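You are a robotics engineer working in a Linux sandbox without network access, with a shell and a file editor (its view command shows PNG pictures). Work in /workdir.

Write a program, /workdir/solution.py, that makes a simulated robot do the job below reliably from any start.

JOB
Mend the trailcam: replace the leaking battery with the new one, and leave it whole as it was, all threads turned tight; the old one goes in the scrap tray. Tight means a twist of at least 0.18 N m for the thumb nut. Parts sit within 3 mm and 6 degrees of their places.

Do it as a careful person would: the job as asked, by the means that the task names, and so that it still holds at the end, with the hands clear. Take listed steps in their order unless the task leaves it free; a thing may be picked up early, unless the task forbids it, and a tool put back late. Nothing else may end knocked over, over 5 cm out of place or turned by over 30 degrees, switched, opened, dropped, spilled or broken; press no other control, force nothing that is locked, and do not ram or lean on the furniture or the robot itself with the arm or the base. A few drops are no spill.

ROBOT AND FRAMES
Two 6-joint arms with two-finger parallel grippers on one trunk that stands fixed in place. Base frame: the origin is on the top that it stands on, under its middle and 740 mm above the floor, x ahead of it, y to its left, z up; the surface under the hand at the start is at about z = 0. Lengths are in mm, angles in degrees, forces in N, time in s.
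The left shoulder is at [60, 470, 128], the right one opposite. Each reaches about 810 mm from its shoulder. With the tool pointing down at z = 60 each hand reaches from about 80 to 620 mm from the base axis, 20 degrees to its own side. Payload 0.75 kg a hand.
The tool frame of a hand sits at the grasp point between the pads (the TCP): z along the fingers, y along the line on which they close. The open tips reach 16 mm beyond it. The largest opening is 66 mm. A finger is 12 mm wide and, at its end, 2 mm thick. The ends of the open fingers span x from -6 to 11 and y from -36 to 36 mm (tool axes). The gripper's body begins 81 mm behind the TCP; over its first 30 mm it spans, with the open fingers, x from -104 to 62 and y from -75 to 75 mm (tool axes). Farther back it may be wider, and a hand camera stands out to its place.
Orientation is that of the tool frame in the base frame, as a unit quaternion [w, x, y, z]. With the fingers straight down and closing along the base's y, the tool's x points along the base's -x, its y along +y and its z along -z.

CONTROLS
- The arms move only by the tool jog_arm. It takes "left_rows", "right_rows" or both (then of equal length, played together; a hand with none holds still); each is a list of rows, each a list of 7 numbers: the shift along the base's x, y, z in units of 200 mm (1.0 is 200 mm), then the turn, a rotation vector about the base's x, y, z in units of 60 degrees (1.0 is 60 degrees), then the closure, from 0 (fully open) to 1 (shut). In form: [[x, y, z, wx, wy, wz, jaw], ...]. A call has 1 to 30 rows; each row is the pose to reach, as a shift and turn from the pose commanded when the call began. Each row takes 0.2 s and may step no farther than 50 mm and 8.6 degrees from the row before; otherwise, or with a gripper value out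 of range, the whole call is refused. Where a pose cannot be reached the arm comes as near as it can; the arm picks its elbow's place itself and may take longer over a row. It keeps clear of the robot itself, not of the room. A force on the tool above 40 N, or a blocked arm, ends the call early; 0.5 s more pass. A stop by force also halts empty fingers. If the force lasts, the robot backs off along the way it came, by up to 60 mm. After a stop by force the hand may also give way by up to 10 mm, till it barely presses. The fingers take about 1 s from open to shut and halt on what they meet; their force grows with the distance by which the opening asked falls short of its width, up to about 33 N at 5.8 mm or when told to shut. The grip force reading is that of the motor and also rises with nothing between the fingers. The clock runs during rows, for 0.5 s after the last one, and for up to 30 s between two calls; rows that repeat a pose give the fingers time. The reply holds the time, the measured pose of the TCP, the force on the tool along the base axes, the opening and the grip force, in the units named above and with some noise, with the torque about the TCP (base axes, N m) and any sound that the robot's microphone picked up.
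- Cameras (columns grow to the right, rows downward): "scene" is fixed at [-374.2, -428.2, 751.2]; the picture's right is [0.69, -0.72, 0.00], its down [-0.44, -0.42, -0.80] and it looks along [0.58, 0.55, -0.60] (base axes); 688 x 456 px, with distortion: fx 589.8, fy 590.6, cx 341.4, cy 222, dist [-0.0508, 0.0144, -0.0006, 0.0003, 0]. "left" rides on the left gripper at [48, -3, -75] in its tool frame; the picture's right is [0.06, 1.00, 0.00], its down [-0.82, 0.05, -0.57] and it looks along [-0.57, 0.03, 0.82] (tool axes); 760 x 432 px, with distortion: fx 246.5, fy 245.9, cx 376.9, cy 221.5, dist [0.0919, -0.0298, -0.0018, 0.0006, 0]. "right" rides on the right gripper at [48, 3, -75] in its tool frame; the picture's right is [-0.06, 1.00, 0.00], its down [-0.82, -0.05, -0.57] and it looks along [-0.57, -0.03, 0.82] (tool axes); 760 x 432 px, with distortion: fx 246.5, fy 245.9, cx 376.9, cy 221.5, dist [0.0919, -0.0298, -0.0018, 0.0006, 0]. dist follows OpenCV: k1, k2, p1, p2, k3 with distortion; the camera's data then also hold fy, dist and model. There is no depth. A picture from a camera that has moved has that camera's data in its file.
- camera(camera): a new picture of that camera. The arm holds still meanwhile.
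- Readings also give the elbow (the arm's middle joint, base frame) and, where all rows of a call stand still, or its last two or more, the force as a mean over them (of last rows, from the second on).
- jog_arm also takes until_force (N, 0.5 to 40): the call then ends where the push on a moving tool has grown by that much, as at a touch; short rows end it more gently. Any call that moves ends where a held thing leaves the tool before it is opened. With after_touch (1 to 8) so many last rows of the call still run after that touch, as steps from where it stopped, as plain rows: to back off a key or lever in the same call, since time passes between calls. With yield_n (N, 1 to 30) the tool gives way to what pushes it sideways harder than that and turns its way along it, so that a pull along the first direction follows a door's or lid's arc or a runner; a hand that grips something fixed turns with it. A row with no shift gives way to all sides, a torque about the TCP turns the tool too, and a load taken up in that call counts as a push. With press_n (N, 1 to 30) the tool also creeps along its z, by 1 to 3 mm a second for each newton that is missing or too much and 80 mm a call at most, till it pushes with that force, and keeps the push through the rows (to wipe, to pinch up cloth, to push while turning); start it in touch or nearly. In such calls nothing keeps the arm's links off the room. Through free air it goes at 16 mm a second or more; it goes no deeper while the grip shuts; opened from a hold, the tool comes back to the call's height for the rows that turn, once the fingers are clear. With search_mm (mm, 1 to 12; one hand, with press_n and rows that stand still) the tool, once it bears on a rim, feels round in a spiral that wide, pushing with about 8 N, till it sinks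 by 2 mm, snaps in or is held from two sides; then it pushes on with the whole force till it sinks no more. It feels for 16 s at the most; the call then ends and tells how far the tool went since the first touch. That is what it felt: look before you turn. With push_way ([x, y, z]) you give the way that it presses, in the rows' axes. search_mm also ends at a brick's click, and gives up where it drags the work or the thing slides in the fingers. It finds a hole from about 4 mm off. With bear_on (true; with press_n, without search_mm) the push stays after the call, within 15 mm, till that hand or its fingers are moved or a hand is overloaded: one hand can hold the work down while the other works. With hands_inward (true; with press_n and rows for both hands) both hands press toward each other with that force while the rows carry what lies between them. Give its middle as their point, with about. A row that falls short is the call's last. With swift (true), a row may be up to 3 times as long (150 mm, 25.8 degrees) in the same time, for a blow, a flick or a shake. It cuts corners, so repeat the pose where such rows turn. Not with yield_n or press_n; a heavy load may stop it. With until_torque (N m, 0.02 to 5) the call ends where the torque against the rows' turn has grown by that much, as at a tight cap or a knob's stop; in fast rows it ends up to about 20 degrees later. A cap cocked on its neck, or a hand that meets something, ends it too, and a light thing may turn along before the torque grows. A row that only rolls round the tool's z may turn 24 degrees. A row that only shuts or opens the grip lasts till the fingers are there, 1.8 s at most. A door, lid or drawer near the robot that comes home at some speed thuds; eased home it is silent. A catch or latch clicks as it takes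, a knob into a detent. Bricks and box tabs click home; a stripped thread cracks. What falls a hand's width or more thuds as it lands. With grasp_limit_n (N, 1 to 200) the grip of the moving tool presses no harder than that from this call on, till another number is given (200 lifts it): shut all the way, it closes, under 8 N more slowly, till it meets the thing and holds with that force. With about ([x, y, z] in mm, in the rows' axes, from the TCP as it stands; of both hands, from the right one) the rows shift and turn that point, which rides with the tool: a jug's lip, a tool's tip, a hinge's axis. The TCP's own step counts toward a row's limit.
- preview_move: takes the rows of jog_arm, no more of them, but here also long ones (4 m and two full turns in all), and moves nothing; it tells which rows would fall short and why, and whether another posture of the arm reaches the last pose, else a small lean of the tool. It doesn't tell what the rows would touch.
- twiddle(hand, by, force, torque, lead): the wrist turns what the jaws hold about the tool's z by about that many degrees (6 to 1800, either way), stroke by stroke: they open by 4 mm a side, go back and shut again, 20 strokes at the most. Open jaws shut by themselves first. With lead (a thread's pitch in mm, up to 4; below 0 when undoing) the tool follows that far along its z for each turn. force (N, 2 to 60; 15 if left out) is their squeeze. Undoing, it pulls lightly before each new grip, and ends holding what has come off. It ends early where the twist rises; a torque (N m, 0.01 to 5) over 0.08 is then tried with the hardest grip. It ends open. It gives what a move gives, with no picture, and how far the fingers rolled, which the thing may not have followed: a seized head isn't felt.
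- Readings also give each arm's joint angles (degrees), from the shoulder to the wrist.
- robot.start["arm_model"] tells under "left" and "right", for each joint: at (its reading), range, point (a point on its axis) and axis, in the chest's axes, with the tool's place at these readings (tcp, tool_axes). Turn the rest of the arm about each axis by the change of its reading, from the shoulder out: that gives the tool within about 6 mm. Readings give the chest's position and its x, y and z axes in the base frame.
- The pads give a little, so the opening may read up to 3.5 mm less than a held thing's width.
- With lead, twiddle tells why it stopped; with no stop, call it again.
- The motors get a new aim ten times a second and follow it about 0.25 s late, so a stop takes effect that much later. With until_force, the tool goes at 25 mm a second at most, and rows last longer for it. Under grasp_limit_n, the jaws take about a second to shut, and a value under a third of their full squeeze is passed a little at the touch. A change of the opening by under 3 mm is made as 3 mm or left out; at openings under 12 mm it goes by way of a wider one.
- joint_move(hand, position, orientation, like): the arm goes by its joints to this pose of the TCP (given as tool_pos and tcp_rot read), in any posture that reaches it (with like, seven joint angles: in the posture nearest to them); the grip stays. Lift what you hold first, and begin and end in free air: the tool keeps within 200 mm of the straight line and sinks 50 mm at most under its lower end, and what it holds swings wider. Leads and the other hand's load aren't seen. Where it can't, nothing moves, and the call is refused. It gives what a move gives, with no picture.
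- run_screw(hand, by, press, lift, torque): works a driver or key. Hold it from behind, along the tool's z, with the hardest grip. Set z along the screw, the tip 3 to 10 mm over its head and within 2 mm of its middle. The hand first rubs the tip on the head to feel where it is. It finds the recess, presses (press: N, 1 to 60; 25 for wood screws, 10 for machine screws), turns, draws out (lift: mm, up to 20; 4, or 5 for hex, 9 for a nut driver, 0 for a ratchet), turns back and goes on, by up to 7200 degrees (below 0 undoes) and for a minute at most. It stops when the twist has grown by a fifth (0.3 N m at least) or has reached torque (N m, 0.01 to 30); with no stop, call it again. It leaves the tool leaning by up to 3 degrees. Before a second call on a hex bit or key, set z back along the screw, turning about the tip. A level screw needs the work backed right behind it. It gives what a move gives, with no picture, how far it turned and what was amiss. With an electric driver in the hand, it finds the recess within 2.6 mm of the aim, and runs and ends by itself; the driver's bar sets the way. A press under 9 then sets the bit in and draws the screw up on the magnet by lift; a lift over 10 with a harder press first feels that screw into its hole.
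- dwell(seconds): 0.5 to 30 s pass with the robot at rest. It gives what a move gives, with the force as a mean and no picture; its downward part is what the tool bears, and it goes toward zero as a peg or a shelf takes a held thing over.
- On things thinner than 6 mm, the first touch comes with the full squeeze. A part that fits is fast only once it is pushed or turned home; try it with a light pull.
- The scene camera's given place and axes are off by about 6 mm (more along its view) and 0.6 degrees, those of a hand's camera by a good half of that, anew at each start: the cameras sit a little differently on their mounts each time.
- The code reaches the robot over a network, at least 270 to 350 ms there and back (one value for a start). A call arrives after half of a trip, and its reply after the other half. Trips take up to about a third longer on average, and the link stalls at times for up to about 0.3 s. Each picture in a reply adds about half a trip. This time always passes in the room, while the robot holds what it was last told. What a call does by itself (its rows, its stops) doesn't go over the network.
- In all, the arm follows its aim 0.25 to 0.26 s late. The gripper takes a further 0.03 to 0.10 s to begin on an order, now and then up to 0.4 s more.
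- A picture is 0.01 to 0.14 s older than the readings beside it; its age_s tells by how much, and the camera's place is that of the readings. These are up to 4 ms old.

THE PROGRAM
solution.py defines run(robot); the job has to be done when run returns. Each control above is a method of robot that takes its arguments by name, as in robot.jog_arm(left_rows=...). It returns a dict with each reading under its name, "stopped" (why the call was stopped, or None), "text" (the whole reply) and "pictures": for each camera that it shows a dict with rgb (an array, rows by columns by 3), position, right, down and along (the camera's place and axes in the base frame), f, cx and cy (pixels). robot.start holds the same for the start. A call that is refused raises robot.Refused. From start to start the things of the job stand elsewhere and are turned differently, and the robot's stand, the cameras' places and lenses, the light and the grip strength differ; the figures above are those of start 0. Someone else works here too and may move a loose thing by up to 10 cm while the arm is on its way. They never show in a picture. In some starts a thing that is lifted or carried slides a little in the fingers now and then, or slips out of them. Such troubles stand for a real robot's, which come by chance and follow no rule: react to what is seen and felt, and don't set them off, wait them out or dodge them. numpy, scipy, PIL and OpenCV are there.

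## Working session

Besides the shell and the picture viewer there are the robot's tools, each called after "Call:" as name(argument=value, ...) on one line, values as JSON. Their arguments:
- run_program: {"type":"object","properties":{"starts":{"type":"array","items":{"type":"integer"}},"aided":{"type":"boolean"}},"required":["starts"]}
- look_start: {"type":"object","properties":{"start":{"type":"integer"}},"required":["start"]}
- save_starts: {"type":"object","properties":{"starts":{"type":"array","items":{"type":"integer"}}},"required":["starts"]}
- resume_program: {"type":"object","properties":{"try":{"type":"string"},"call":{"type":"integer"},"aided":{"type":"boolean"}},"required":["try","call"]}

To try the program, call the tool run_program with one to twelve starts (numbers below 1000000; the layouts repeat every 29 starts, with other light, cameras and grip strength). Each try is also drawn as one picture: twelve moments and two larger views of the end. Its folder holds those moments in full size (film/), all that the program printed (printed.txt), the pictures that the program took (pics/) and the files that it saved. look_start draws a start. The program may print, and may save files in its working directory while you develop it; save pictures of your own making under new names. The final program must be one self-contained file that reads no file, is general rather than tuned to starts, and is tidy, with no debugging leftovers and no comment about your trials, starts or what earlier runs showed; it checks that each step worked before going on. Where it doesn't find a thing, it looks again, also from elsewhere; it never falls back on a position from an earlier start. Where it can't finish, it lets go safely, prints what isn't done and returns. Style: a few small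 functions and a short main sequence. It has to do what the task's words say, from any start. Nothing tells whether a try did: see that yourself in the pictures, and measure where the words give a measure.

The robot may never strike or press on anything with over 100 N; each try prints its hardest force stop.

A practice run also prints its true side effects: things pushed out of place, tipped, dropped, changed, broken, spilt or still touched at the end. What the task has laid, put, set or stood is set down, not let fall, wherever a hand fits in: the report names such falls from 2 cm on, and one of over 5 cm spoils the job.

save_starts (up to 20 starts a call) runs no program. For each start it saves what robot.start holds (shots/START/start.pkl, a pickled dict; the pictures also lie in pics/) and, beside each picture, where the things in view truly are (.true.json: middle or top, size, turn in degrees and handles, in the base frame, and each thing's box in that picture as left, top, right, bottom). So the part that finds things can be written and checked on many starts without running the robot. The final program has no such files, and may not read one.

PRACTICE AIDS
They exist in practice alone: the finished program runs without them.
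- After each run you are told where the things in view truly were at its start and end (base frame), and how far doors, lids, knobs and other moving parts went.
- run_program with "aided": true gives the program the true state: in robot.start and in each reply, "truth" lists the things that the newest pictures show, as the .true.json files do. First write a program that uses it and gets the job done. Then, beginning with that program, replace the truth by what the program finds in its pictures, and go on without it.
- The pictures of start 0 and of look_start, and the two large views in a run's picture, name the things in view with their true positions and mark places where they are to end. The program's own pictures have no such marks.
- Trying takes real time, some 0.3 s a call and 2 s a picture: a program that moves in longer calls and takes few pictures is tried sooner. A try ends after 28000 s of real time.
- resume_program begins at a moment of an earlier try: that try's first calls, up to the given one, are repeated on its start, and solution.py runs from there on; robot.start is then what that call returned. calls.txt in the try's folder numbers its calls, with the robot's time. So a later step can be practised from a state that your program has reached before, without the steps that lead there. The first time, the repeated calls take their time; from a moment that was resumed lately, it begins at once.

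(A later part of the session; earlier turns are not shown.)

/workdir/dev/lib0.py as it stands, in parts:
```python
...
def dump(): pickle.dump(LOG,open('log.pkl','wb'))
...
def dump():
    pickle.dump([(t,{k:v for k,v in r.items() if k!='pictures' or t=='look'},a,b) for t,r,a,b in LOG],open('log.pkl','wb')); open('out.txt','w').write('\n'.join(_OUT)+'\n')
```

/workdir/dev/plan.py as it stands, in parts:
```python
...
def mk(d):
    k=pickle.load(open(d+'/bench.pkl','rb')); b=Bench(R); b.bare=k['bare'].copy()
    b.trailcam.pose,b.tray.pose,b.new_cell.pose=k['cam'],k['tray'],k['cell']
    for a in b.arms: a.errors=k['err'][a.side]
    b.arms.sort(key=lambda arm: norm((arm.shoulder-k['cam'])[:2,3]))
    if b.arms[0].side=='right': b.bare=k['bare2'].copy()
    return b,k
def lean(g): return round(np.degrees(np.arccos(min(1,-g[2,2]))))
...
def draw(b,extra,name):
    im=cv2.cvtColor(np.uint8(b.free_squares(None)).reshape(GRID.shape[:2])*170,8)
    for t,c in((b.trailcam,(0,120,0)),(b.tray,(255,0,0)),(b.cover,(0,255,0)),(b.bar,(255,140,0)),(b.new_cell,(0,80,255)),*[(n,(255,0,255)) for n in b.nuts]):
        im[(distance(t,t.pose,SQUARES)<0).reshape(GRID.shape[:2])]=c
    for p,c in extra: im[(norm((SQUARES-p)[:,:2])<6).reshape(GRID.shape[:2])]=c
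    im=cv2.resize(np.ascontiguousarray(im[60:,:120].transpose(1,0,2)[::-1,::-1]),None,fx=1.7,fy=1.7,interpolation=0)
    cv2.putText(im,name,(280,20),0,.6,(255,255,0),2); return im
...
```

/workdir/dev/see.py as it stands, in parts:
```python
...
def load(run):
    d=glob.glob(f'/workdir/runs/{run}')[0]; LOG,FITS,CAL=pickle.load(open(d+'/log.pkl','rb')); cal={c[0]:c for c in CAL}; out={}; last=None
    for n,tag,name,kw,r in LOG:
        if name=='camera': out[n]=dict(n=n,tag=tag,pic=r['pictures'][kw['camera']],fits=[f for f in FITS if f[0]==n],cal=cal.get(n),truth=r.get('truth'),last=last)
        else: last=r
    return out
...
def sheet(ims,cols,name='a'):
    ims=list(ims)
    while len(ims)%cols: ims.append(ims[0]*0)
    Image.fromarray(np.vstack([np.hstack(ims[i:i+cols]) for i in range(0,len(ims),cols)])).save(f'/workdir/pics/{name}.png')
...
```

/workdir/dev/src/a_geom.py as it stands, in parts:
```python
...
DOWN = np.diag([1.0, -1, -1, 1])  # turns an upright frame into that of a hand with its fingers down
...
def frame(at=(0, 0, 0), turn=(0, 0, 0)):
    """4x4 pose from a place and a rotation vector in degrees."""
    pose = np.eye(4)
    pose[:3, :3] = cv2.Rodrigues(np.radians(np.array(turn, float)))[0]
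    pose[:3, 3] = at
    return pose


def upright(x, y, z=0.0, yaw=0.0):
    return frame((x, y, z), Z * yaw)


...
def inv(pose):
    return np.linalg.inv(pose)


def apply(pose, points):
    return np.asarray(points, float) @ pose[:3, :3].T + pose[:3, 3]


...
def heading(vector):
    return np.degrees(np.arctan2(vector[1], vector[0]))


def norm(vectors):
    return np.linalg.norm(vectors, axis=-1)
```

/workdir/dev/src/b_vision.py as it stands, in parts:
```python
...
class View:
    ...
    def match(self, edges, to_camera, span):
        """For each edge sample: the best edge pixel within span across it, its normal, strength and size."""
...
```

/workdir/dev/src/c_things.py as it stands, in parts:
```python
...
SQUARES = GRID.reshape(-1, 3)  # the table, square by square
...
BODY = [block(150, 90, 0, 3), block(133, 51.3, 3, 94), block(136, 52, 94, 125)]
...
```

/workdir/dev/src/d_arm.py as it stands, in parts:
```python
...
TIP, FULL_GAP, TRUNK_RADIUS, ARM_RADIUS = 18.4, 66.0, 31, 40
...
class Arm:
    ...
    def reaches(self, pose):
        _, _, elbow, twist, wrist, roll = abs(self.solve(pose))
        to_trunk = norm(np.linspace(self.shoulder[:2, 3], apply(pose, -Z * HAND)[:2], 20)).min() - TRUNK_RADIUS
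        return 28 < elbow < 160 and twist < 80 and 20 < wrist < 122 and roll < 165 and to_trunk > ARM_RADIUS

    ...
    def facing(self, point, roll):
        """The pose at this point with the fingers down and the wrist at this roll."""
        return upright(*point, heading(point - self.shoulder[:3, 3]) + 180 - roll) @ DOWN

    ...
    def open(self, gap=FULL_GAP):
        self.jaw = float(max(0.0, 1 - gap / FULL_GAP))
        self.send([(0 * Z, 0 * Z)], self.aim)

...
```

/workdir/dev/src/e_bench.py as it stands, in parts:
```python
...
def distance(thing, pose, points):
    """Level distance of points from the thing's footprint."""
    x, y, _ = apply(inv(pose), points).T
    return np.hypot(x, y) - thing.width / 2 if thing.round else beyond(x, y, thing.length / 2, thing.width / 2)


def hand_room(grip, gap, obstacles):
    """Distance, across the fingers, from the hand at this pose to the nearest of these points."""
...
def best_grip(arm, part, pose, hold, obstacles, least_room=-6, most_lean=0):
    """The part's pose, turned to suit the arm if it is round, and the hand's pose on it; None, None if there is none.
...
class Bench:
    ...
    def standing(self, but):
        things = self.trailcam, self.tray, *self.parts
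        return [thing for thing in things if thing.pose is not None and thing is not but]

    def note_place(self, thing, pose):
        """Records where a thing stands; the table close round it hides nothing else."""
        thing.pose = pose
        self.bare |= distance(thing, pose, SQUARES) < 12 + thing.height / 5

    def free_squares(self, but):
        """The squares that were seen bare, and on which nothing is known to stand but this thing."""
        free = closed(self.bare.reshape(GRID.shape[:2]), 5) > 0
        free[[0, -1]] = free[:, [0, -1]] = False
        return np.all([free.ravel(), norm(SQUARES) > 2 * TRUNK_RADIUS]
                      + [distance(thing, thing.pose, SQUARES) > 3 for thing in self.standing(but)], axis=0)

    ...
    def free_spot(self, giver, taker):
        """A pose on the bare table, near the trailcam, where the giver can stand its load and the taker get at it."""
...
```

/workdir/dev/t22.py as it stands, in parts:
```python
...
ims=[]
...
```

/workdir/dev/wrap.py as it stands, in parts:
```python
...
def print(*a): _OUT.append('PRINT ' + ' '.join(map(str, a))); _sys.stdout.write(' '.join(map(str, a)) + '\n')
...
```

View /tmp/m.png

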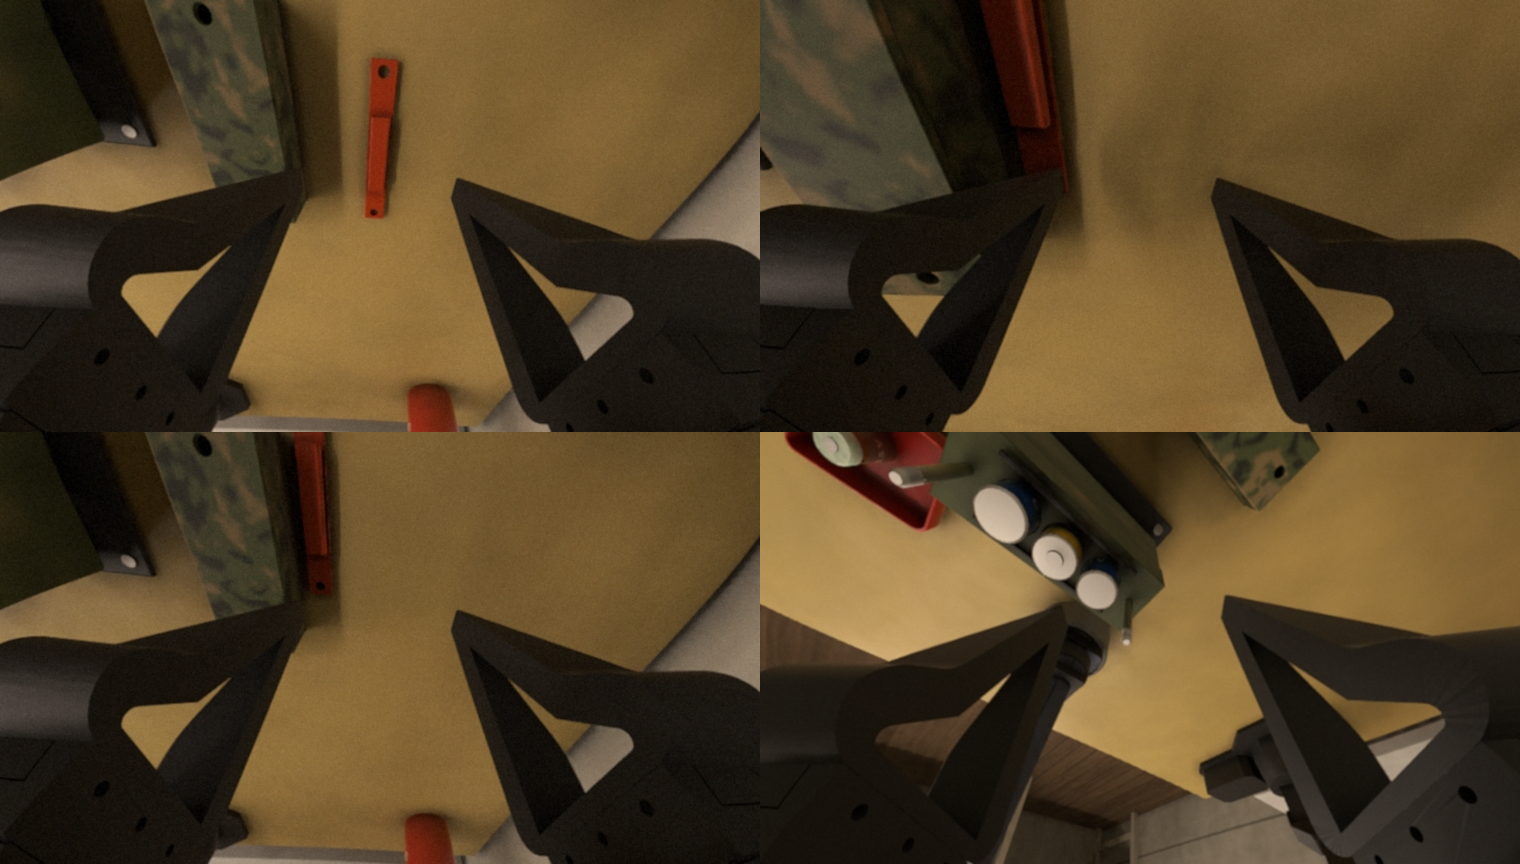

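```bash
cd /workdir/dev; cat > t_mc.py <<'EOF'
from plan import *
from collections import Counter
def can_rake(b, arm, part):
    obstacles = b.obstacles(part)
    for way in (30, -30, 50, -50, 70, -70):
        goal = part.pose @ frame(Y * way)
        behind = part.pose @ upright(0, -np.sign(way) * (part.grip_width / 2 + 12), part.height + 11, 90)
        _, start = best_grip(arm, part, behind, DOWN, obstacles, most_lean=45)
        _, grip = best_grip(arm, part, goal, inv(part.grip), obstacles, 15, 30)
        if start is not None and grip is not None and distance(part, goal, obstacles).min() > 5: return True
    return False
def neighbour(b, p):
    sides = apply(p.pose, p.solids[0].samples[:, 0])
    return min([(distance(o, o.pose, sides).min(), o.name, o) for o in b.standing(p)], key=itemgetter(0))
def outcome(b, p):
    ob = b.obstacles(p)
    for a in sorted(b.arms, key=lambda a: not a.reaches(a.facing(apply(p.pose, Z*(p.grip_height+65)), 0))):
        q, g = best_grip(a, p, p.pose, inv(p.grip), ob, most_lean=30); s = '' if a is b.arms[0] else '2'
        if q is not None and hand_room(g, FULL_GAP, ob) >= 5: return 'ok' + s
        if not p.round and can_rake(b, a, p): return 'rake' + s
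        if q is not None: return 'cramped' + s
    return 'FAIL'
half = int(sys.argv[1]); rng = np.random.default_rng(half); tot = Counter(); ims = []
for d in sorted(glob.glob('/workdir/runs/01[567]_start*'))[half::2]:
    b, k = mk(d); arm = b.arms[0]; ex = []
    for p in (*b.nuts, b.cover, b.bar):
        p.rise = None; arm.load, arm.hold = p, inv(p.grip); b.note_place(p, b.free_spot(arm, arm)); arm.load = None
    b.cells[1].rise = None; keep = {p: p.pose for p in b.parts}
    for p in (b.new_cell, b.bar, b.cover, *b.nuts[::-1]):
        ob = b.obstacles(p); free = b.free_squares(p); p0 = p.pose
        for i in range(40):
            an = rng.uniform(0, 7); q = frame(np.array([np.cos(an), np.sin(an), 0]) * rng.uniform(30, 100)) @ p0 @ upright(0, 0, 0, rng.uniform(-8, 8))
            if distance(p, q, ob).min() < 2 or not free[norm(SQUARES - q[:3, 3]).argmin()] or distance(p, q, apply(b.trailcam.pose, BODY[0].samples[:, 0])).min() < 4: continue
            p.pose = q; o = outcome(b, p); g, n, _ = neighbour(b, p); n = n if g < (90 if n == 'trailcam' else 45) else 'else'
            tot[p.name, o, '' if o.startswith('ok') else n] += 1
            if o == 'FAIL': ex.append((q[:3, 3], (255, 255, 0))); print(d[-2:], p.name, q[:2, 3].round(), round(heading(q[:, 0])), n, round(g), 'reach', [round(norm((q - a.shoulder)[:2, 3])) for a in b.arms], flush=True)
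        p.pose = None; p.rise = 0
    for p in keep: p.pose = keep[p]
    ims.append(draw(b, ex, d[-2:]))
pickle.dump((tot, ims), open(f'/tmp/mc{half}.pkl', 'wb'))
EOF
export OMP_NUM_THREADS=1 OPENBLAS_NUM_THREADS=1; time (python3 t_mc.py 0 > /tmp/mc0.txt & python3 t_mc.py 1 > /tmp/mc1.txt; wait); cat > t_mc2.py <<'EOF'
from see import *
a,b=[pickle.load(open(f'/tmp/mc{h}.pkl','rb')) for h in (0,1)]
for k,v in sorted((a[0]+b[0]).items()): print(k,v)
sheet(a[1]+b[1],5)
EOF
python3 t_mc2.py
```

```text
('contact bar', 'FAIL', 'cover') 2
('contact bar', 'FAIL', 'else') 42
('contact bar', 'FAIL', 'scrap tray') 5
('contact bar', 'FAIL', 'thumb nut') 1
('contact bar', 'FAIL', 'trailcam') 8
('contact bar', 'cramped', 'cover') 3
('contact bar', 'cramped', 'else') 16
('contact bar', 'cramped', 'scrap tray') 9
('contact bar', 'cramped', 'thumb nut') 15
('contact bar', 'ok', '') 564
('contact bar', 'ok2', '') 22
('contact bar', 'rake', 'cover') 17
('contact bar', 'rake', 'else') 111
('contact bar', 'rake', 'scrap tray') 44
('contact bar', 'rake', 'thumb nut') 20
('contact bar', 'rake', 'trailcam') 25
('cover', 'FAIL', 'else') 29
('cover', 'FAIL', 'scrap tray') 1
('cover', 'FAIL', 'thumb nut') 1
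('cover', 'FAIL', 'trailcam') 1
('cover', 'cramped', 'else') 18
('cover', 'cramped', 'thumb nut') 3
('cover', 'ok', '') 870
('cover', 'ok2', '') 25
('cover', 'rake', 'else') 39
('cover', 'rake', 'scrap tray') 3
('cover', 'rake', 'thumb nut') 4
('cover', 'rake', 'trailcam') 26
('cover', 'rake2', 'else') 1
('cover', 'rake2', 'trailcam') 1
('new battery', 'cramped', 'contact bar') 1
('new battery', 'cramped', 'cover') 2
('new battery', 'cramped', 'else') 19
('new battery', 'cramped', 'scrap tray') 7
('new battery', 'cramped', 'thumb nut') 5
('new battery', 'cramped', 'trailcam') 11
('new battery', 'cramped2', 'else') 3
('new battery', 'ok', '') 695
('new battery', 'ok2', '') 229
('thumb nut', 'FAIL', 'else') 2
('thumb nut', 'FAIL', 'scrap tray') 2
('thumb nut', 'cramped', 'else') 74
('thumb nut', 'cramped', 'scrap tray') 27
('thumb nut', 'cramped', 'thumb nut') 4
('thumb nut', 'cramped', 'trailcam') 7
('thumb nut', 'ok', '') 2066
('thumb nut', 'ok2', '') 2
real	8m16.259s
user	14m58.258s
sys	0m16.476s
```

View /workdir/pics/a.png

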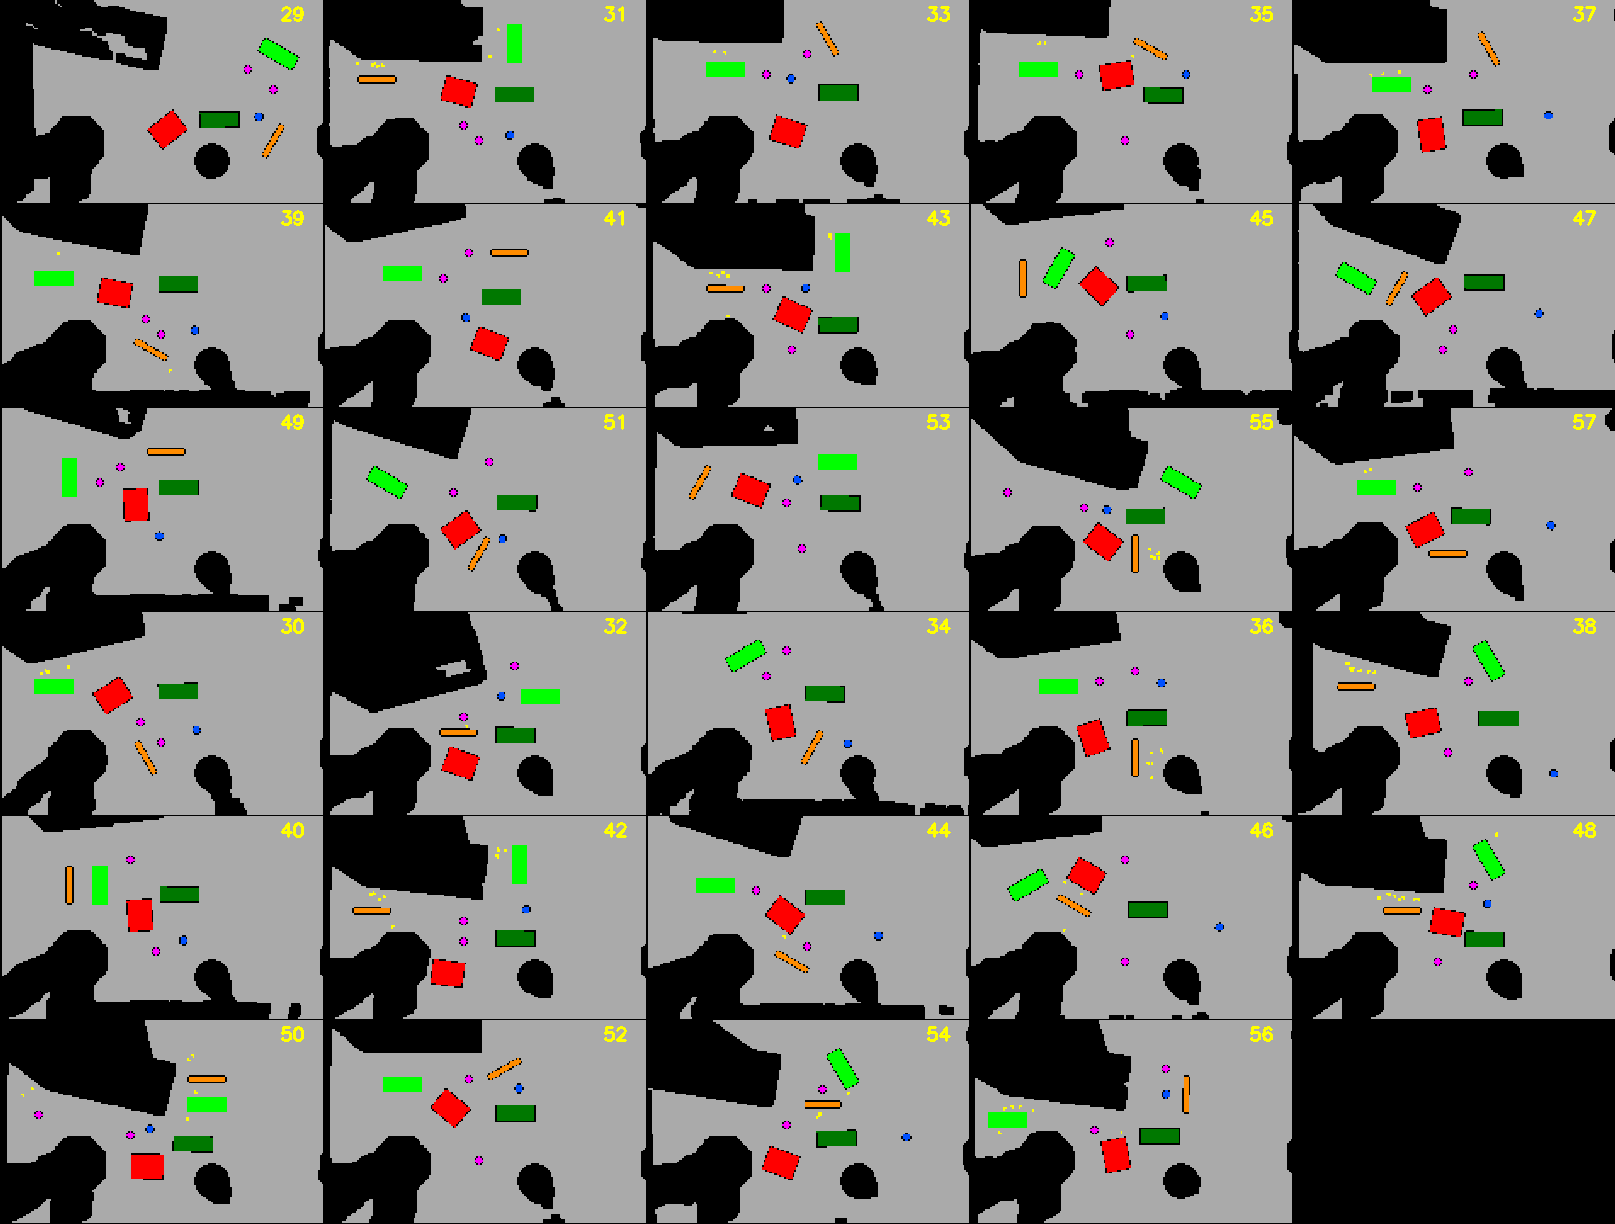

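```bash
cat /tmp/mc0.txt /tmp/mc1.txt | sort | cut -c1-80
```

```text
30 cover [350. 603.] 83 else 124 reach [319, 1111]
30 cover [359. 580.] 91 else 107 reach [318, 1091]
30 cover [361. 587.] 95 else 116 reach [323, 1099]
30 cover [375. 508.] 97 else 75 reach [317, 1027]
31 contact bar [334. 557.] -97 else 216 reach [287, 1063]
31 contact bar [337. 539.] -96 else 199 reach [286, 1046]
31 contact bar [340. 574.] -91 else 234 reach [299, 1081]
31 contact bar [344. 564.] -93 else 225 reach [299, 1072]
31 contact bar [346. 626.] -94 else 285 reach [326, 1133]
31 cover [370. 159.] -178 scrap tray 37 reach [439, 702]
31 cover [464. 131.] 178 else 134 reach [528, 724]
32 contact bar [168. 241.] 97 thumb nut 11 reach [253, 719]
33 cover [383. 470.] 89 else 80 reach [323, 994]
33 cover [384. 504.] 84 else 111 reach [326, 1027]
35 contact bar [371. 170.] -126 scrap tray 14 reach [433, 711]
35 cover [415. 480.] -90 else 85 reach [356, 1014]
35 cover [415. 499.] -92 else 95 reach [356, 1032]
36 contact bar [ 35. 102.] -2 else 103 reach [369, 573]
36 contact bar [ 36. 115.] 6 else 102 reach [356, 585]
36 contact bar [ 72. 106.] 0 trailcam 66 reach [365, 576]
36 contact bar [-16. 102.] 6 else 154 reach [375, 577]
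36 contact bar [78. 67.] 0 trailcam 61 reach [404, 537]
36 contact bar [79. 72.] -7 trailcam 58 reach [399, 542]
37 cover [305. 468.] 91 else 120 reach [245, 970]
37 cover [306. 427.] 95 else 80 reach [250, 930]
37 cover [313. 369.] 85 thumb nut 31 reach [272, 876]
38 contact bar [355. 457.] -95 else 159 reach [295, 973]
38 contact bar [358. 479.] -85 else 177 reach [298, 994]
38 contact bar [360. 511.] -87 else 198 reach [303, 1026]
38 contact bar [361. 504.] -93 else 192 reach [303, 1020]
38 contact bar [363. 536.] -95 else 216 reach [310, 1051]
38 contact bar [369. 533.] -82 else 222 reach [316, 1050]
38 contact bar [372. 544.] -85 else 230 reach [320, 1061]
38 contact bar [386. 549.] -89 else 242 reach [335, 1070]
38 contact bar [389. 558.] -92 else 250 reach [340, 1079]
39 contact bar [-20. 149.] 55 else 92 reach [331, 624]
39 cover [394. 544.] -85 else 109 reach [342, 1067]
42 contact bar [179. 503.] -96 else 157 reach [123, 980]
42 contact bar [275. 550.] -96 else 260 reach [229, 1042]
42 contact bar [282. 533.] -85 else 250 reach [231, 1028]
42 contact bar [292. 575.] -89 else 291 reach [254, 1070]
42 contact bar [292. 581.] -96 else 293 reach [257, 1076]
42 contact bar [294. 568.] -98 else 286 reach [254, 1064]
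42 cover [424. 133.] 179 else 170 reach [496, 704]
42 cover [431. 133.] -179 else 177 reach [501, 708]
42 cover [445. 129.] 177 else 190 reach [514, 712]
42 cover [447. 105.] 179 else 205 reach [532, 693]
42 cover [454. 132.] -179 else 197 reach [519, 719]
43 contact bar [174. 459.] 97 else 123 reach [115, 936]
43 contact bar [315. 458.] 86 else 97 reach [255, 962]
43 contact bar [316. 492.] 86 else 131 reach [257, 996]
43 contact bar [324. 518.] 94 else 158 reach [268, 1023]
43 contact bar [327. 479.] 88 else 121 reach [267, 986]
43 cover [450.  96.] -174 else 189 reach [540, 687]
43 cover [461.  99.] -174 else 198 reach [546, 696]
44 contact bar [142. 259.] 53 scrap tray 12 reach [227, 733]
46 contact bar [167. 412.] 60 else 145 reach [122, 888]
46 contact bar [294. 349.] 59 scrap tray 14 reach [263, 852]
46 contact bar [333. 409.] 61 scrap tray 10 reach [280, 920]
48 contact bar [274. 301.] 93 scrap tray 33 reach [273, 800]
48 contact bar [275. 315.] 97 else 47 reach [265, 814]
48 contact bar [275. 369.] 97 else 95 reach [237, 866]
48 contact bar [279. 441.] 97 else 166 reach [221, 937]
48 contact bar [281. 355.] 90 else 83 reach [249, 854]
48 contact bar [281. 438.] 87 else 164 reach [223, 935]
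48 contact bar [286. 384.] 88 else 113 reach [242, 884]
48 contact bar [293. 402.] 88 else 132 reach [243, 903]
48 contact bar [293. 411.] 87 else 140 reach [240, 911]
48 cover [502.  28.] 24 else 122 reach [625, 665]
48 cover [504.  25.] 25 else 126 reach [629, 665]
48 cover [505.  26.] 26 else 127 reach [628, 667]
50 contact bar [312.  58.] 93 cover 8 reach [483, 585]
50 contact bar [427.  82.] 89 else 123 reach [534, 663]
50 contact bar [444.  67.] 93 else 140 reach [557, 660]
50 cover [219.  86.] 86 trailcam 33 reach [416, 578]
50 thumb nut [305. 667.] 74 else 379 reach [315, 1164]
50 thumb nut [325. 635.] 79 else 358 reach [313, 1137]
54 contact bar [227. 143.] 84 trailcam 42 reach [367, 635]
54 contact bar [238. 135.] 83 trailcam 53 reach [379, 631]
54 contact bar [310.  35.] 96 cover 8 reach [501, 564]
55 contact bar [ 45. 104.] -5 trailcam 85 reach [367, 574]
55 contact bar [ 70. 109.] 1 trailcam 60 reach [361, 580]
55 contact bar [39. 79.] -7 else 91 reach [392, 549]
55 contact bar [39. 93.] -7 else 91 reach [378, 563]
55 contact bar [54. 79.] -4 trailcam 76 reach [391, 549]
56 cover [170. 641.] -91 else 254 reach [203, 1116]
56 cover [248. 522.] -89 else 140 reach [195, 1010]
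56 cover [258. 623.] -89 else 241 reach [250, 1110]
56 cover [262. 569.] -96 else 191 reach [225, 1059]
56 cover [262. 595.] -93 else 215 reach [237, 1083]
56 thumb nut [170. 210.] 30 scrap tray 6 reach [282, 689]
56 thumb nut [172. 210.] 29 scrap tray 7 reach [283, 689]
57 cover [345. 491.] 92 else 108 reach [286, 1003]
57 cover [350. 470.] 93 else 90 reach [290, 984]
```

```bash
cd /workdir/dev; mkdir -p old/v9; cp src/*.py old/v9/; cp /tmp/mc0.txt /tmp/mc1.txt .; cat > mc_cases.py <<'EOF'
from plan import *
import os
def layouts():
    if not os.path.exists('spots.pkl'):
        out = {}
        for d in sorted(glob.glob('/workdir/runs/01[567]_start*')):
            b, k = mk(d); arm = b.arms[0]; out[d] = []
            for p in (*b.nuts, b.cover, b.bar):
                p.rise = None; arm.load, arm.hold = p, inv(p.grip); b.note_place(p, b.free_spot(arm, arm)); arm.load = None; out[d].append(p.pose)
        pickle.dump(out, open('spots.pkl', 'wb'))
    return pickle.load(open('spots.pkl', 'rb'))
def cases():
    L = {d[-2:]: (d, v) for d, v in layouts().items()}
    for line in sorted(open('mc0.txt').readlines() + open('mc1.txt').readlines()):
        m = re.match(r'(\d+) (.*?) \[(.*?)\] (-?\d+) (.*?) (\d+) reach', line); d, poses = L[m[1]]; b, k = mk(d)
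        for p, q in zip((*b.nuts, b.cover, b.bar), poses): p.rise = None; b.note_place(p, q)
        q = upright(*map(float, m[3].split()), 0, float(m[4])); b.cells[1].rise = None
        for p in (b.new_cell, b.bar, b.cover, *b.nuts[::-1]):
            if p.name == m[2] and norm((p.pose - q)[:2, 3]) < 102: break
            p.pose, p.rise = None, 0
        p.pose = q
        yield f'{m[1]} {m[2][-5:]} [{m[3]}] {m[4]} {m[5][:5]}', b, p
if __name__ == '__main__':
    for name, b, p in cases():
        ob = b.obstacles(p); o = []
        def best(pose, hold, gap, ml):
            r = []
            for a in b.arms:
                g = best_grip(a, p, pose, hold, ob, -60, ml)[1]
                if g is not None: r.append((round(hand_room(g, gap, ob)), a.side[0], lean(g)))
            return '%d%s%d' % max(r) if r else '-'
        o += ['grip', best(p.pose, inv(p.grip), p.grip_width + 20, 30)]
        if not p.round:
            for s in (1, -1):
                ok = [w for w in (30, 50, 70, 90) if distance(p, p.pose @ frame(Y * s * w), ob).min() > 5 and best_grip(b.arms[0], p, p.pose @ frame(Y * s * w), inv(p.grip), ob, 0, 30)[0] is not None]
                if ok: o += ['| rake', best(p.pose @ upright(0, -s * (p.grip_width / 2 + 12), p.height + 11, 90), DOWN, 34, 45), [(w, round(hand_room(best_grip(b.arms[0], p, p.pose @ frame(Y * s * w), inv(p.grip), ob, 0, 30)[1], p.grip_width + 20, ob))) for w in ok]]
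            if p is b.bar: o += ['| tow', best(p.pose @ upright(0, 0, p.height + 12, 90), DOWN, 66, 45)]
        print(name, *o)
EOF
time python3 mc_cases.py
```

```text
30 cover [350. 603.] 83 else grip -8l0 | rake -4l30 [(30, 13), (50, 22), (70, 40), (90, 52)]
30 cover [359. 580.] 91 else grip -15l0 | rake -12l30 [(30, 14), (50, 34), (70, 49), (90, 66)]
30 cover [361. 587.] 95 else grip -17l0 | rake -16l15 [(30, 11), (50, 30), (70, 47), (90, 66)]
30 cover [375. 508.] 97 else grip -21l0 | rake -28l15 [(30, 6), (50, 25), (70, 45), (90, 62)]
31 t bar [334. 557.] -97 else grip -11l0 | rake -8l15 [(30, 19), (50, 25), (70, 44), (90, 46)] | tow 8l15
31 t bar [337. 539.] -96 else grip -13l0 | rake -11l15 [(30, 14), (50, 27), (70, 45), (90, 46)] | tow 6l15
31 t bar [340. 574.] -91 else grip -14l0 | rake -12l15 [(30, 9), (50, 29), (70, 45), (90, 45)] | tow 7l15
31 t bar [344. 564.] -93 else grip -18l0 | rake -23l0 [(30, 5), (50, 22), (70, 42), (90, 50)] | tow 1l15
31 t bar [346. 626.] -94 else grip -28l0 | rake -13l30 [(30, 2), (50, 20), (70, 19), (90, 17)] | tow -1l30
31 cover [370. 159.] -178 scrap grip -21l15 | rake -14l30 [(50, 7), (70, 18), (90, 38)]
31 cover [464. 131.] 178 else grip -21l15 | rake -6l30 [(30, 9), (50, 29), (70, 49), (90, 69)]
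32 t bar [168. 241.] 97 thumb grip -8l0 | rake -14l0 [(30, 23), (50, 7)] | rake 20l0 [(70, 2)] | tow 5l0
33 cover [383. 470.] 89 else grip -12l0 | rake -12l15 [(30, 18), (50, 38), (70, 58), (90, 78)]
33 cover [384. 504.] 84 else grip -13l0 | rake -17l15 [(30, 16), (50, 36), (70, 56), (90, 76)]
35 t bar [371. 170.] -126 scrap grip -10l0 | rake -9l30 [(30, 20), (50, 28), (70, 28), (90, 28)] | tow 8l15
35 cover [415. 480.] -90 else grip -18l0 | rake -19l15 [(30, 11), (50, 31), (70, 51), (90, 71)]
35 cover [415. 499.] -92 else grip -18l0 | rake -20l15 [(30, 11), (50, 31), (70, 51), (90, 65)]
36 t bar [ 35. 102.] -2 else grip -15r30 | rake -16l15 [(30, 3), (50, 18), (70, 38), (90, 42)] | tow 2l15
36 t bar [ 36. 115.] 6 else grip -15l15 | rake -9l15 [(30, 15), (50, 25), (70, 45), (90, 47)] | tow 9l15
36 t bar [ 72. 106.] 0 trail grip -11r15 | rake -9l15 [(30, 1), (50, 21), (70, 21), (90, 21)] | tow 5l15
36 t bar [-16. 102.] 6 else grip -31r30 | rake -17l15 [(30, 1), (50, 17), (70, 37), (90, 57)] | tow 2l15
36 t bar [78. 67.] 0 trail grip -17r15 | rake -45l15 [(70, 2), (90, 15)] | tow -27l15
36 t bar [79. 72.] -7 trail grip -17r15 | rake -29r15 [(70, 15), (90, 25)] | tow -6l15
37 cover [305. 468.] 91 else grip -6l0 | rake -7l15 [(30, 24), (50, 44), (70, 27), (90, 7)]
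37 cover [306. 427.] 95 else grip -7l0 | rake -11l15 [(30, 22), (50, 42), (70, 27), (90, 8)]
37 cover [313. 369.] 85 thumb grip -13l0 | rake -7l30 [(30, 15), (50, 35), (70, 53), (90, 34)]
38 t bar [355. 457.] -95 else grip -22l15 | rake -37l15 [(30, 8), (50, 16), (70, 36), (90, 56)] | tow -21l15
38 t bar [358. 479.] -85 else grip -11l15 | rake -36l15 [(30, 13), (50, 9), (70, 28), (90, 48)] | tow -25l15
38 t bar [360. 511.] -87 else grip -12l15 | rake -32l15 [(30, 0), (50, 19), (70, 36), (90, 55)] | tow -17l15
38 t bar [361. 504.] -93 else grip -16l15 | rake -30l15 [(30, 11), (50, 19), (70, 39), (90, 59)] | tow -16l15
38 t bar [363. 536.] -95 else grip -15l0 | rake -9l15 [(30, 11), (50, 28), (70, 26), (90, 24)] | tow 6l15
38 t bar [369. 533.] -82 else grip -19l15 | rake -37l15 [(30, 1), (50, 12), (70, 30), (90, 44)] | tow -21l15
38 t bar [372. 544.] -85 else grip -23l0 | rake -33l15 [(50, 12), (70, 30), (90, 32)] | tow -22l15
38 t bar [386. 549.] -89 else grip -35l0 | rake -24l15 [(50, 8), (70, 23), (90, 25)] | tow -8l15
38 t bar [389. 558.] -92 else grip -34l0 | rake -22l15 [(50, 8), (70, 11), (90, 10)] | tow -10l15
39 t bar [-20. 149.] 55 else grip -6l15 | rake -22l15 [(30, 13)] | tow -20l0
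39 cover [394. 544.] -85 else grip -7l15 | rake -9l15 [(30, 14), (50, 32), (70, 50), (90, 69)]
42 t bar [179. 503.] -96 else grip -17l15 | rake -6l30 [(30, 8), (50, 28), (70, 10)] | tow 6l15
42 t bar [275. 550.] -96 else grip -10l0 | rake -7l15 [(30, 17), (50, 26), (70, 10)] | tow -1l15
42 t bar [282. 533.] -85 else grip -14l15 | rake -6l15 [(30, 7), (50, 27), (70, 20)] | tow -11l15
42 t bar [292. 575.] -89 else grip -25l0 | rake -9l15 [(30, 4), (50, 18), (70, 34), (90, 15)] | tow -4l15
42 t bar [292. 581.] -96 else grip -26l0 | rake -14l15 [(30, 4), (50, 24), (70, 27), (90, 24)] | tow -2l15
42 t bar [294. 568.] -98 else grip -28l0 | rake -7l30 [(30, 2), (50, 17), (70, 35), (90, 24)] | tow -5l15
42 cover [424. 133.] 179 else grip -35l30 | rake -9l45 [(50, 10), (70, 30), (90, 50)]
42 cover [431. 133.] -179 else grip -40l30 | rake - [(50, 9), (70, 29), (90, 49)]
42 cover [445. 129.] 177 else grip - | rake - [(50, 12), (70, 32), (90, 52)]
42 cover [447. 105.] 179 else grip -13l30 | rake - [(30, 17), (50, 37), (70, 57), (90, 77)]
42 cover [454. 132.] -179 else grip - | rake - [(50, 11), (70, 31), (90, 51)]
43 t bar [174. 459.] 97 else grip -16l30 | rake -17l15 [(30, 5), (50, 25), (70, 45), (90, 40)] | tow 2l30
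43 t bar [315. 458.] 86 else grip -8l0 | rake -24l15 [(30, 21), (50, 41), (70, 49), (90, 29)] | tow -7l15
43 t bar [316. 492.] 86 else grip -9l0 | rake -25l15 [(30, 20), (50, 40), (70, 48), (90, 28)] | tow -8l15
43 t bar [324. 518.] 94 else grip -16l0 | rake -32l15 [(30, 12), (50, 32), (70, 52), (90, 40)] | tow -15l15
43 t bar [327. 479.] 88 else grip -18l0 | rake -34l15 [(30, 10), (50, 30), (70, 50), (90, 41)] | tow -16l15
43 cover [450.  96.] -174 else grip -17l15 | rake -25l15 [(30, 7), (50, 27), (70, 47), (90, 71)]
43 cover [461.  99.] -174 else grip -19l15 | rake - [(30, 5), (50, 25), (70, 45), (90, 68)]
44 t bar [142. 259.] 53 scrap grip -10l0 | rake -16l0 [(30, 18), (50, 24), (70, 12), (90, 21)] | tow 6l15
46 t bar [167. 412.] 60 else grip -14l30 | rake -11l30 [(30, 14), (50, 34), (70, 54), (90, 41)] | tow 8l30
46 t bar [294. 349.] 59 scrap grip -10l0 | rake -13l15 [(30, 19), (50, 39), (70, 55), (90, 35)] | tow 6l15
46 t bar [333. 409.] 61 scrap grip -13l0 | rake -16l0 [(70, 33), (90, 40)] | tow -1l15
48 t bar [274. 301.] 93 scrap grip -9l0 | tow 10l15
48 t bar [275. 315.] 97 else grip -12l0 | tow 12l30
48 t bar [275. 369.] 97 else grip -13l0 | rake -9l30 [(30, 16), (50, 36), (70, 25), (90, 12)] | tow -3l15
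48 t bar [279. 441.] 97 else grip -11l0 | rake -8l15 [(30, 15), (50, 25), (70, 8), (90, 5)] | tow -10l15
48 t bar [281. 355.] 90 else grip -20l0 | rake -10l30 [(30, 10), (50, 30), (70, 30), (90, 17)] | tow 2l15
48 t bar [281. 438.] 87 else grip -17l0 | rake -25l15 [(30, 13), (50, 33), (70, 16)] | tow -8l15
48 t bar [286. 384.] 88 else grip -25l0 | rake -23l15 [(30, 5), (50, 25), (70, 23), (90, 15)] | tow -8l15
48 t bar [293. 402.] 88 else grip -31l0 | rake -22l15 [(50, 19), (70, 30), (90, 10)] | tow -10l15
48 t bar [293. 411.] 87 else grip -31l0 | rake -39l15 [(50, 19), (70, 30), (90, 10)] | tow -21l15
48 cover [502.  28.] 24 else grip - | rake - [(30, 78), (50, 49), (70, 31), (90, 13)]
48 cover [504.  25.] 25 else grip - | rake - [(30, 82), (50, 53), (70, 35), (90, 16)]
48 cover [505.  26.] 26 else grip - | rake - [(30, 81), (50, 52), (70, 34), (90, 16)]
50 t bar [312.  58.] 93 cover grip -18r15 | rake -13r15 [(30, 11), (50, 20)] | tow -6l0
50 t bar [427.  82.] 89 else grip - | tow -26l45
50 t bar [444.  67.] 93 else grip - | rake -9l45 [(90, 19)] | tow -9r45
50 cover [219.  86.] 86 trail grip -18r15 | rake -14l30 [(30, 12)]
50 b nut [305. 667.] 74 else grip -12l15
50 b nut [325. 635.] 79 else grip -11l30
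54 t bar [227. 143.] 84 trail grip -12l30 | rake 6l30 [(30, 2), (50, 10)] | tow 31l30
54 t bar [238. 135.] 83 trail grip -15l0 | rake 2l30 [(30, 12)] | tow 12l15
54 t bar [310.  35.] 96 cover grip -16r0 | rake -13r30 [(30, 8), (50, 4)] | tow 2r15
55 t bar [ 45. 104.] -5 trail grip -24r15 | rake -12l15 [(30, 5), (50, 22), (70, 16), (90, 5)] | tow 6l15
55 t bar [ 70. 109.] 1 trail grip -15l15 | rake -10l15 [(30, 3), (50, 17), (70, 6)] | tow 6l15
55 t bar [39. 79.] -7 else grip -39r15 | rake - [(50, 1), (70, 17), (90, 22)] | tow -18l15
55 t bar [39. 93.] -7 else grip -35r15 | rake -22l15 [(50, 11), (70, 28), (90, 10)] | tow -4l15
55 t bar [54. 79.] -4 trail grip -32r15 | rake -59l15 [(70, 17), (90, 17)] | tow -18l15
56 cover [170. 641.] -91 else grip -14l15 | rake -11l15 [(30, 16), (50, 16), (70, 8)]
56 cover [248. 522.] -89 else grip -13l0 | rake -11l15 [(30, 0)]
56 cover [258. 623.] -89 else grip -11l0 | rake -9l15 [(30, 16), (50, 24), (70, 5)]
56 cover [262. 569.] -96 else grip -20l0 | rake -18l15 [(30, 7), (50, 24)]
56 cover [262. 595.] -93 else grip -19l0 | rake -18l15 [(30, 10), (50, 27)]
56 b nut [170. 210.] 30 scrap grip -9l0
56 b nut [172. 210.] 29 scrap grip -9l0
57 cover [345. 491.] 92 else grip -18l0 | rake -20l15 [(30, 11), (50, 31), (70, 51), (90, 47)]
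57 cover [350. 470.] 93 else grip -19l0 | rake -24l15 [(30, 8), (50, 27), (70, 47), (90, 52)]
real	1m42.987s
user	1m39.841s
sys	0m0.153s
```

```bash
cd /workdir; ls shots | tr '\n' ' '; python3 - <<'EOF'
import json,glob
for s in (2,9,13,14,19):
    for f in glob.glob(f'shots/{s}/pics/*scene.true.json'):
        d=json.load(open(f)); d=d if isinstance(d,list) else d.get('things',d)
        print(s,[t for t in d if t['name']=='leaflet'])
EOF
```

```text
0 1 10 11 12 13 14 15 16 17 18 19 2 20 21 22 23 24 25 26 27 28 29 3 37 38 4 46 47 5 54 57 58 6 60 63 66 67 7 70 73 76 79 8 82 85 87 9 96 2 [{'name': 'leaflet', 'centre': [457.0, 391.0, 133.0], 'size': [420.0, 193.0, 265.0], 'yaw': -92.0, 'tilt': 0, 'foot_top_z': [0.0, 265.0], 'box': [231, 98, 359, 236]}]
9 [{'name': 'leaflet', 'centre': [474.0, 413.0, 133.0], 'size': [420.0, 193.0, 265.0], 'yaw': -105.0, 'tilt': 0, 'foot_top_z': [0.0, 265.0], 'box': [-7, 173, 261, 416]}]
13 [{'name': 'leaflet', 'centre': [391.0, 383.0, 133.0], 'size': [420.0, 193.0, 265.0], 'yaw': -96.0, 'tilt': 0, 'foot_top_z': [0.0, 265.0], 'box': [233, 105, 371, 252]}]
14 [{'name': 'leaflet', 'centre': [432.0, 361.0, 133.0], 'size': [420.0, 193.0, 265.0], 'yaw': -92.0, 'tilt': 0, 'foot_top_z': [0.0, 265.0], 'box': [110, 189, 304, 405]}]
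19 [{'name': 'leaflet', 'centre': [406.0, 421.0, 133.0], 'size': [420.0, 193.0, 265.0], 'yaw': -94.0, 'tilt': 0, 'foot_top_z': [0.0, 265.0], 'box': [298, 74, 453, 270]}]
```

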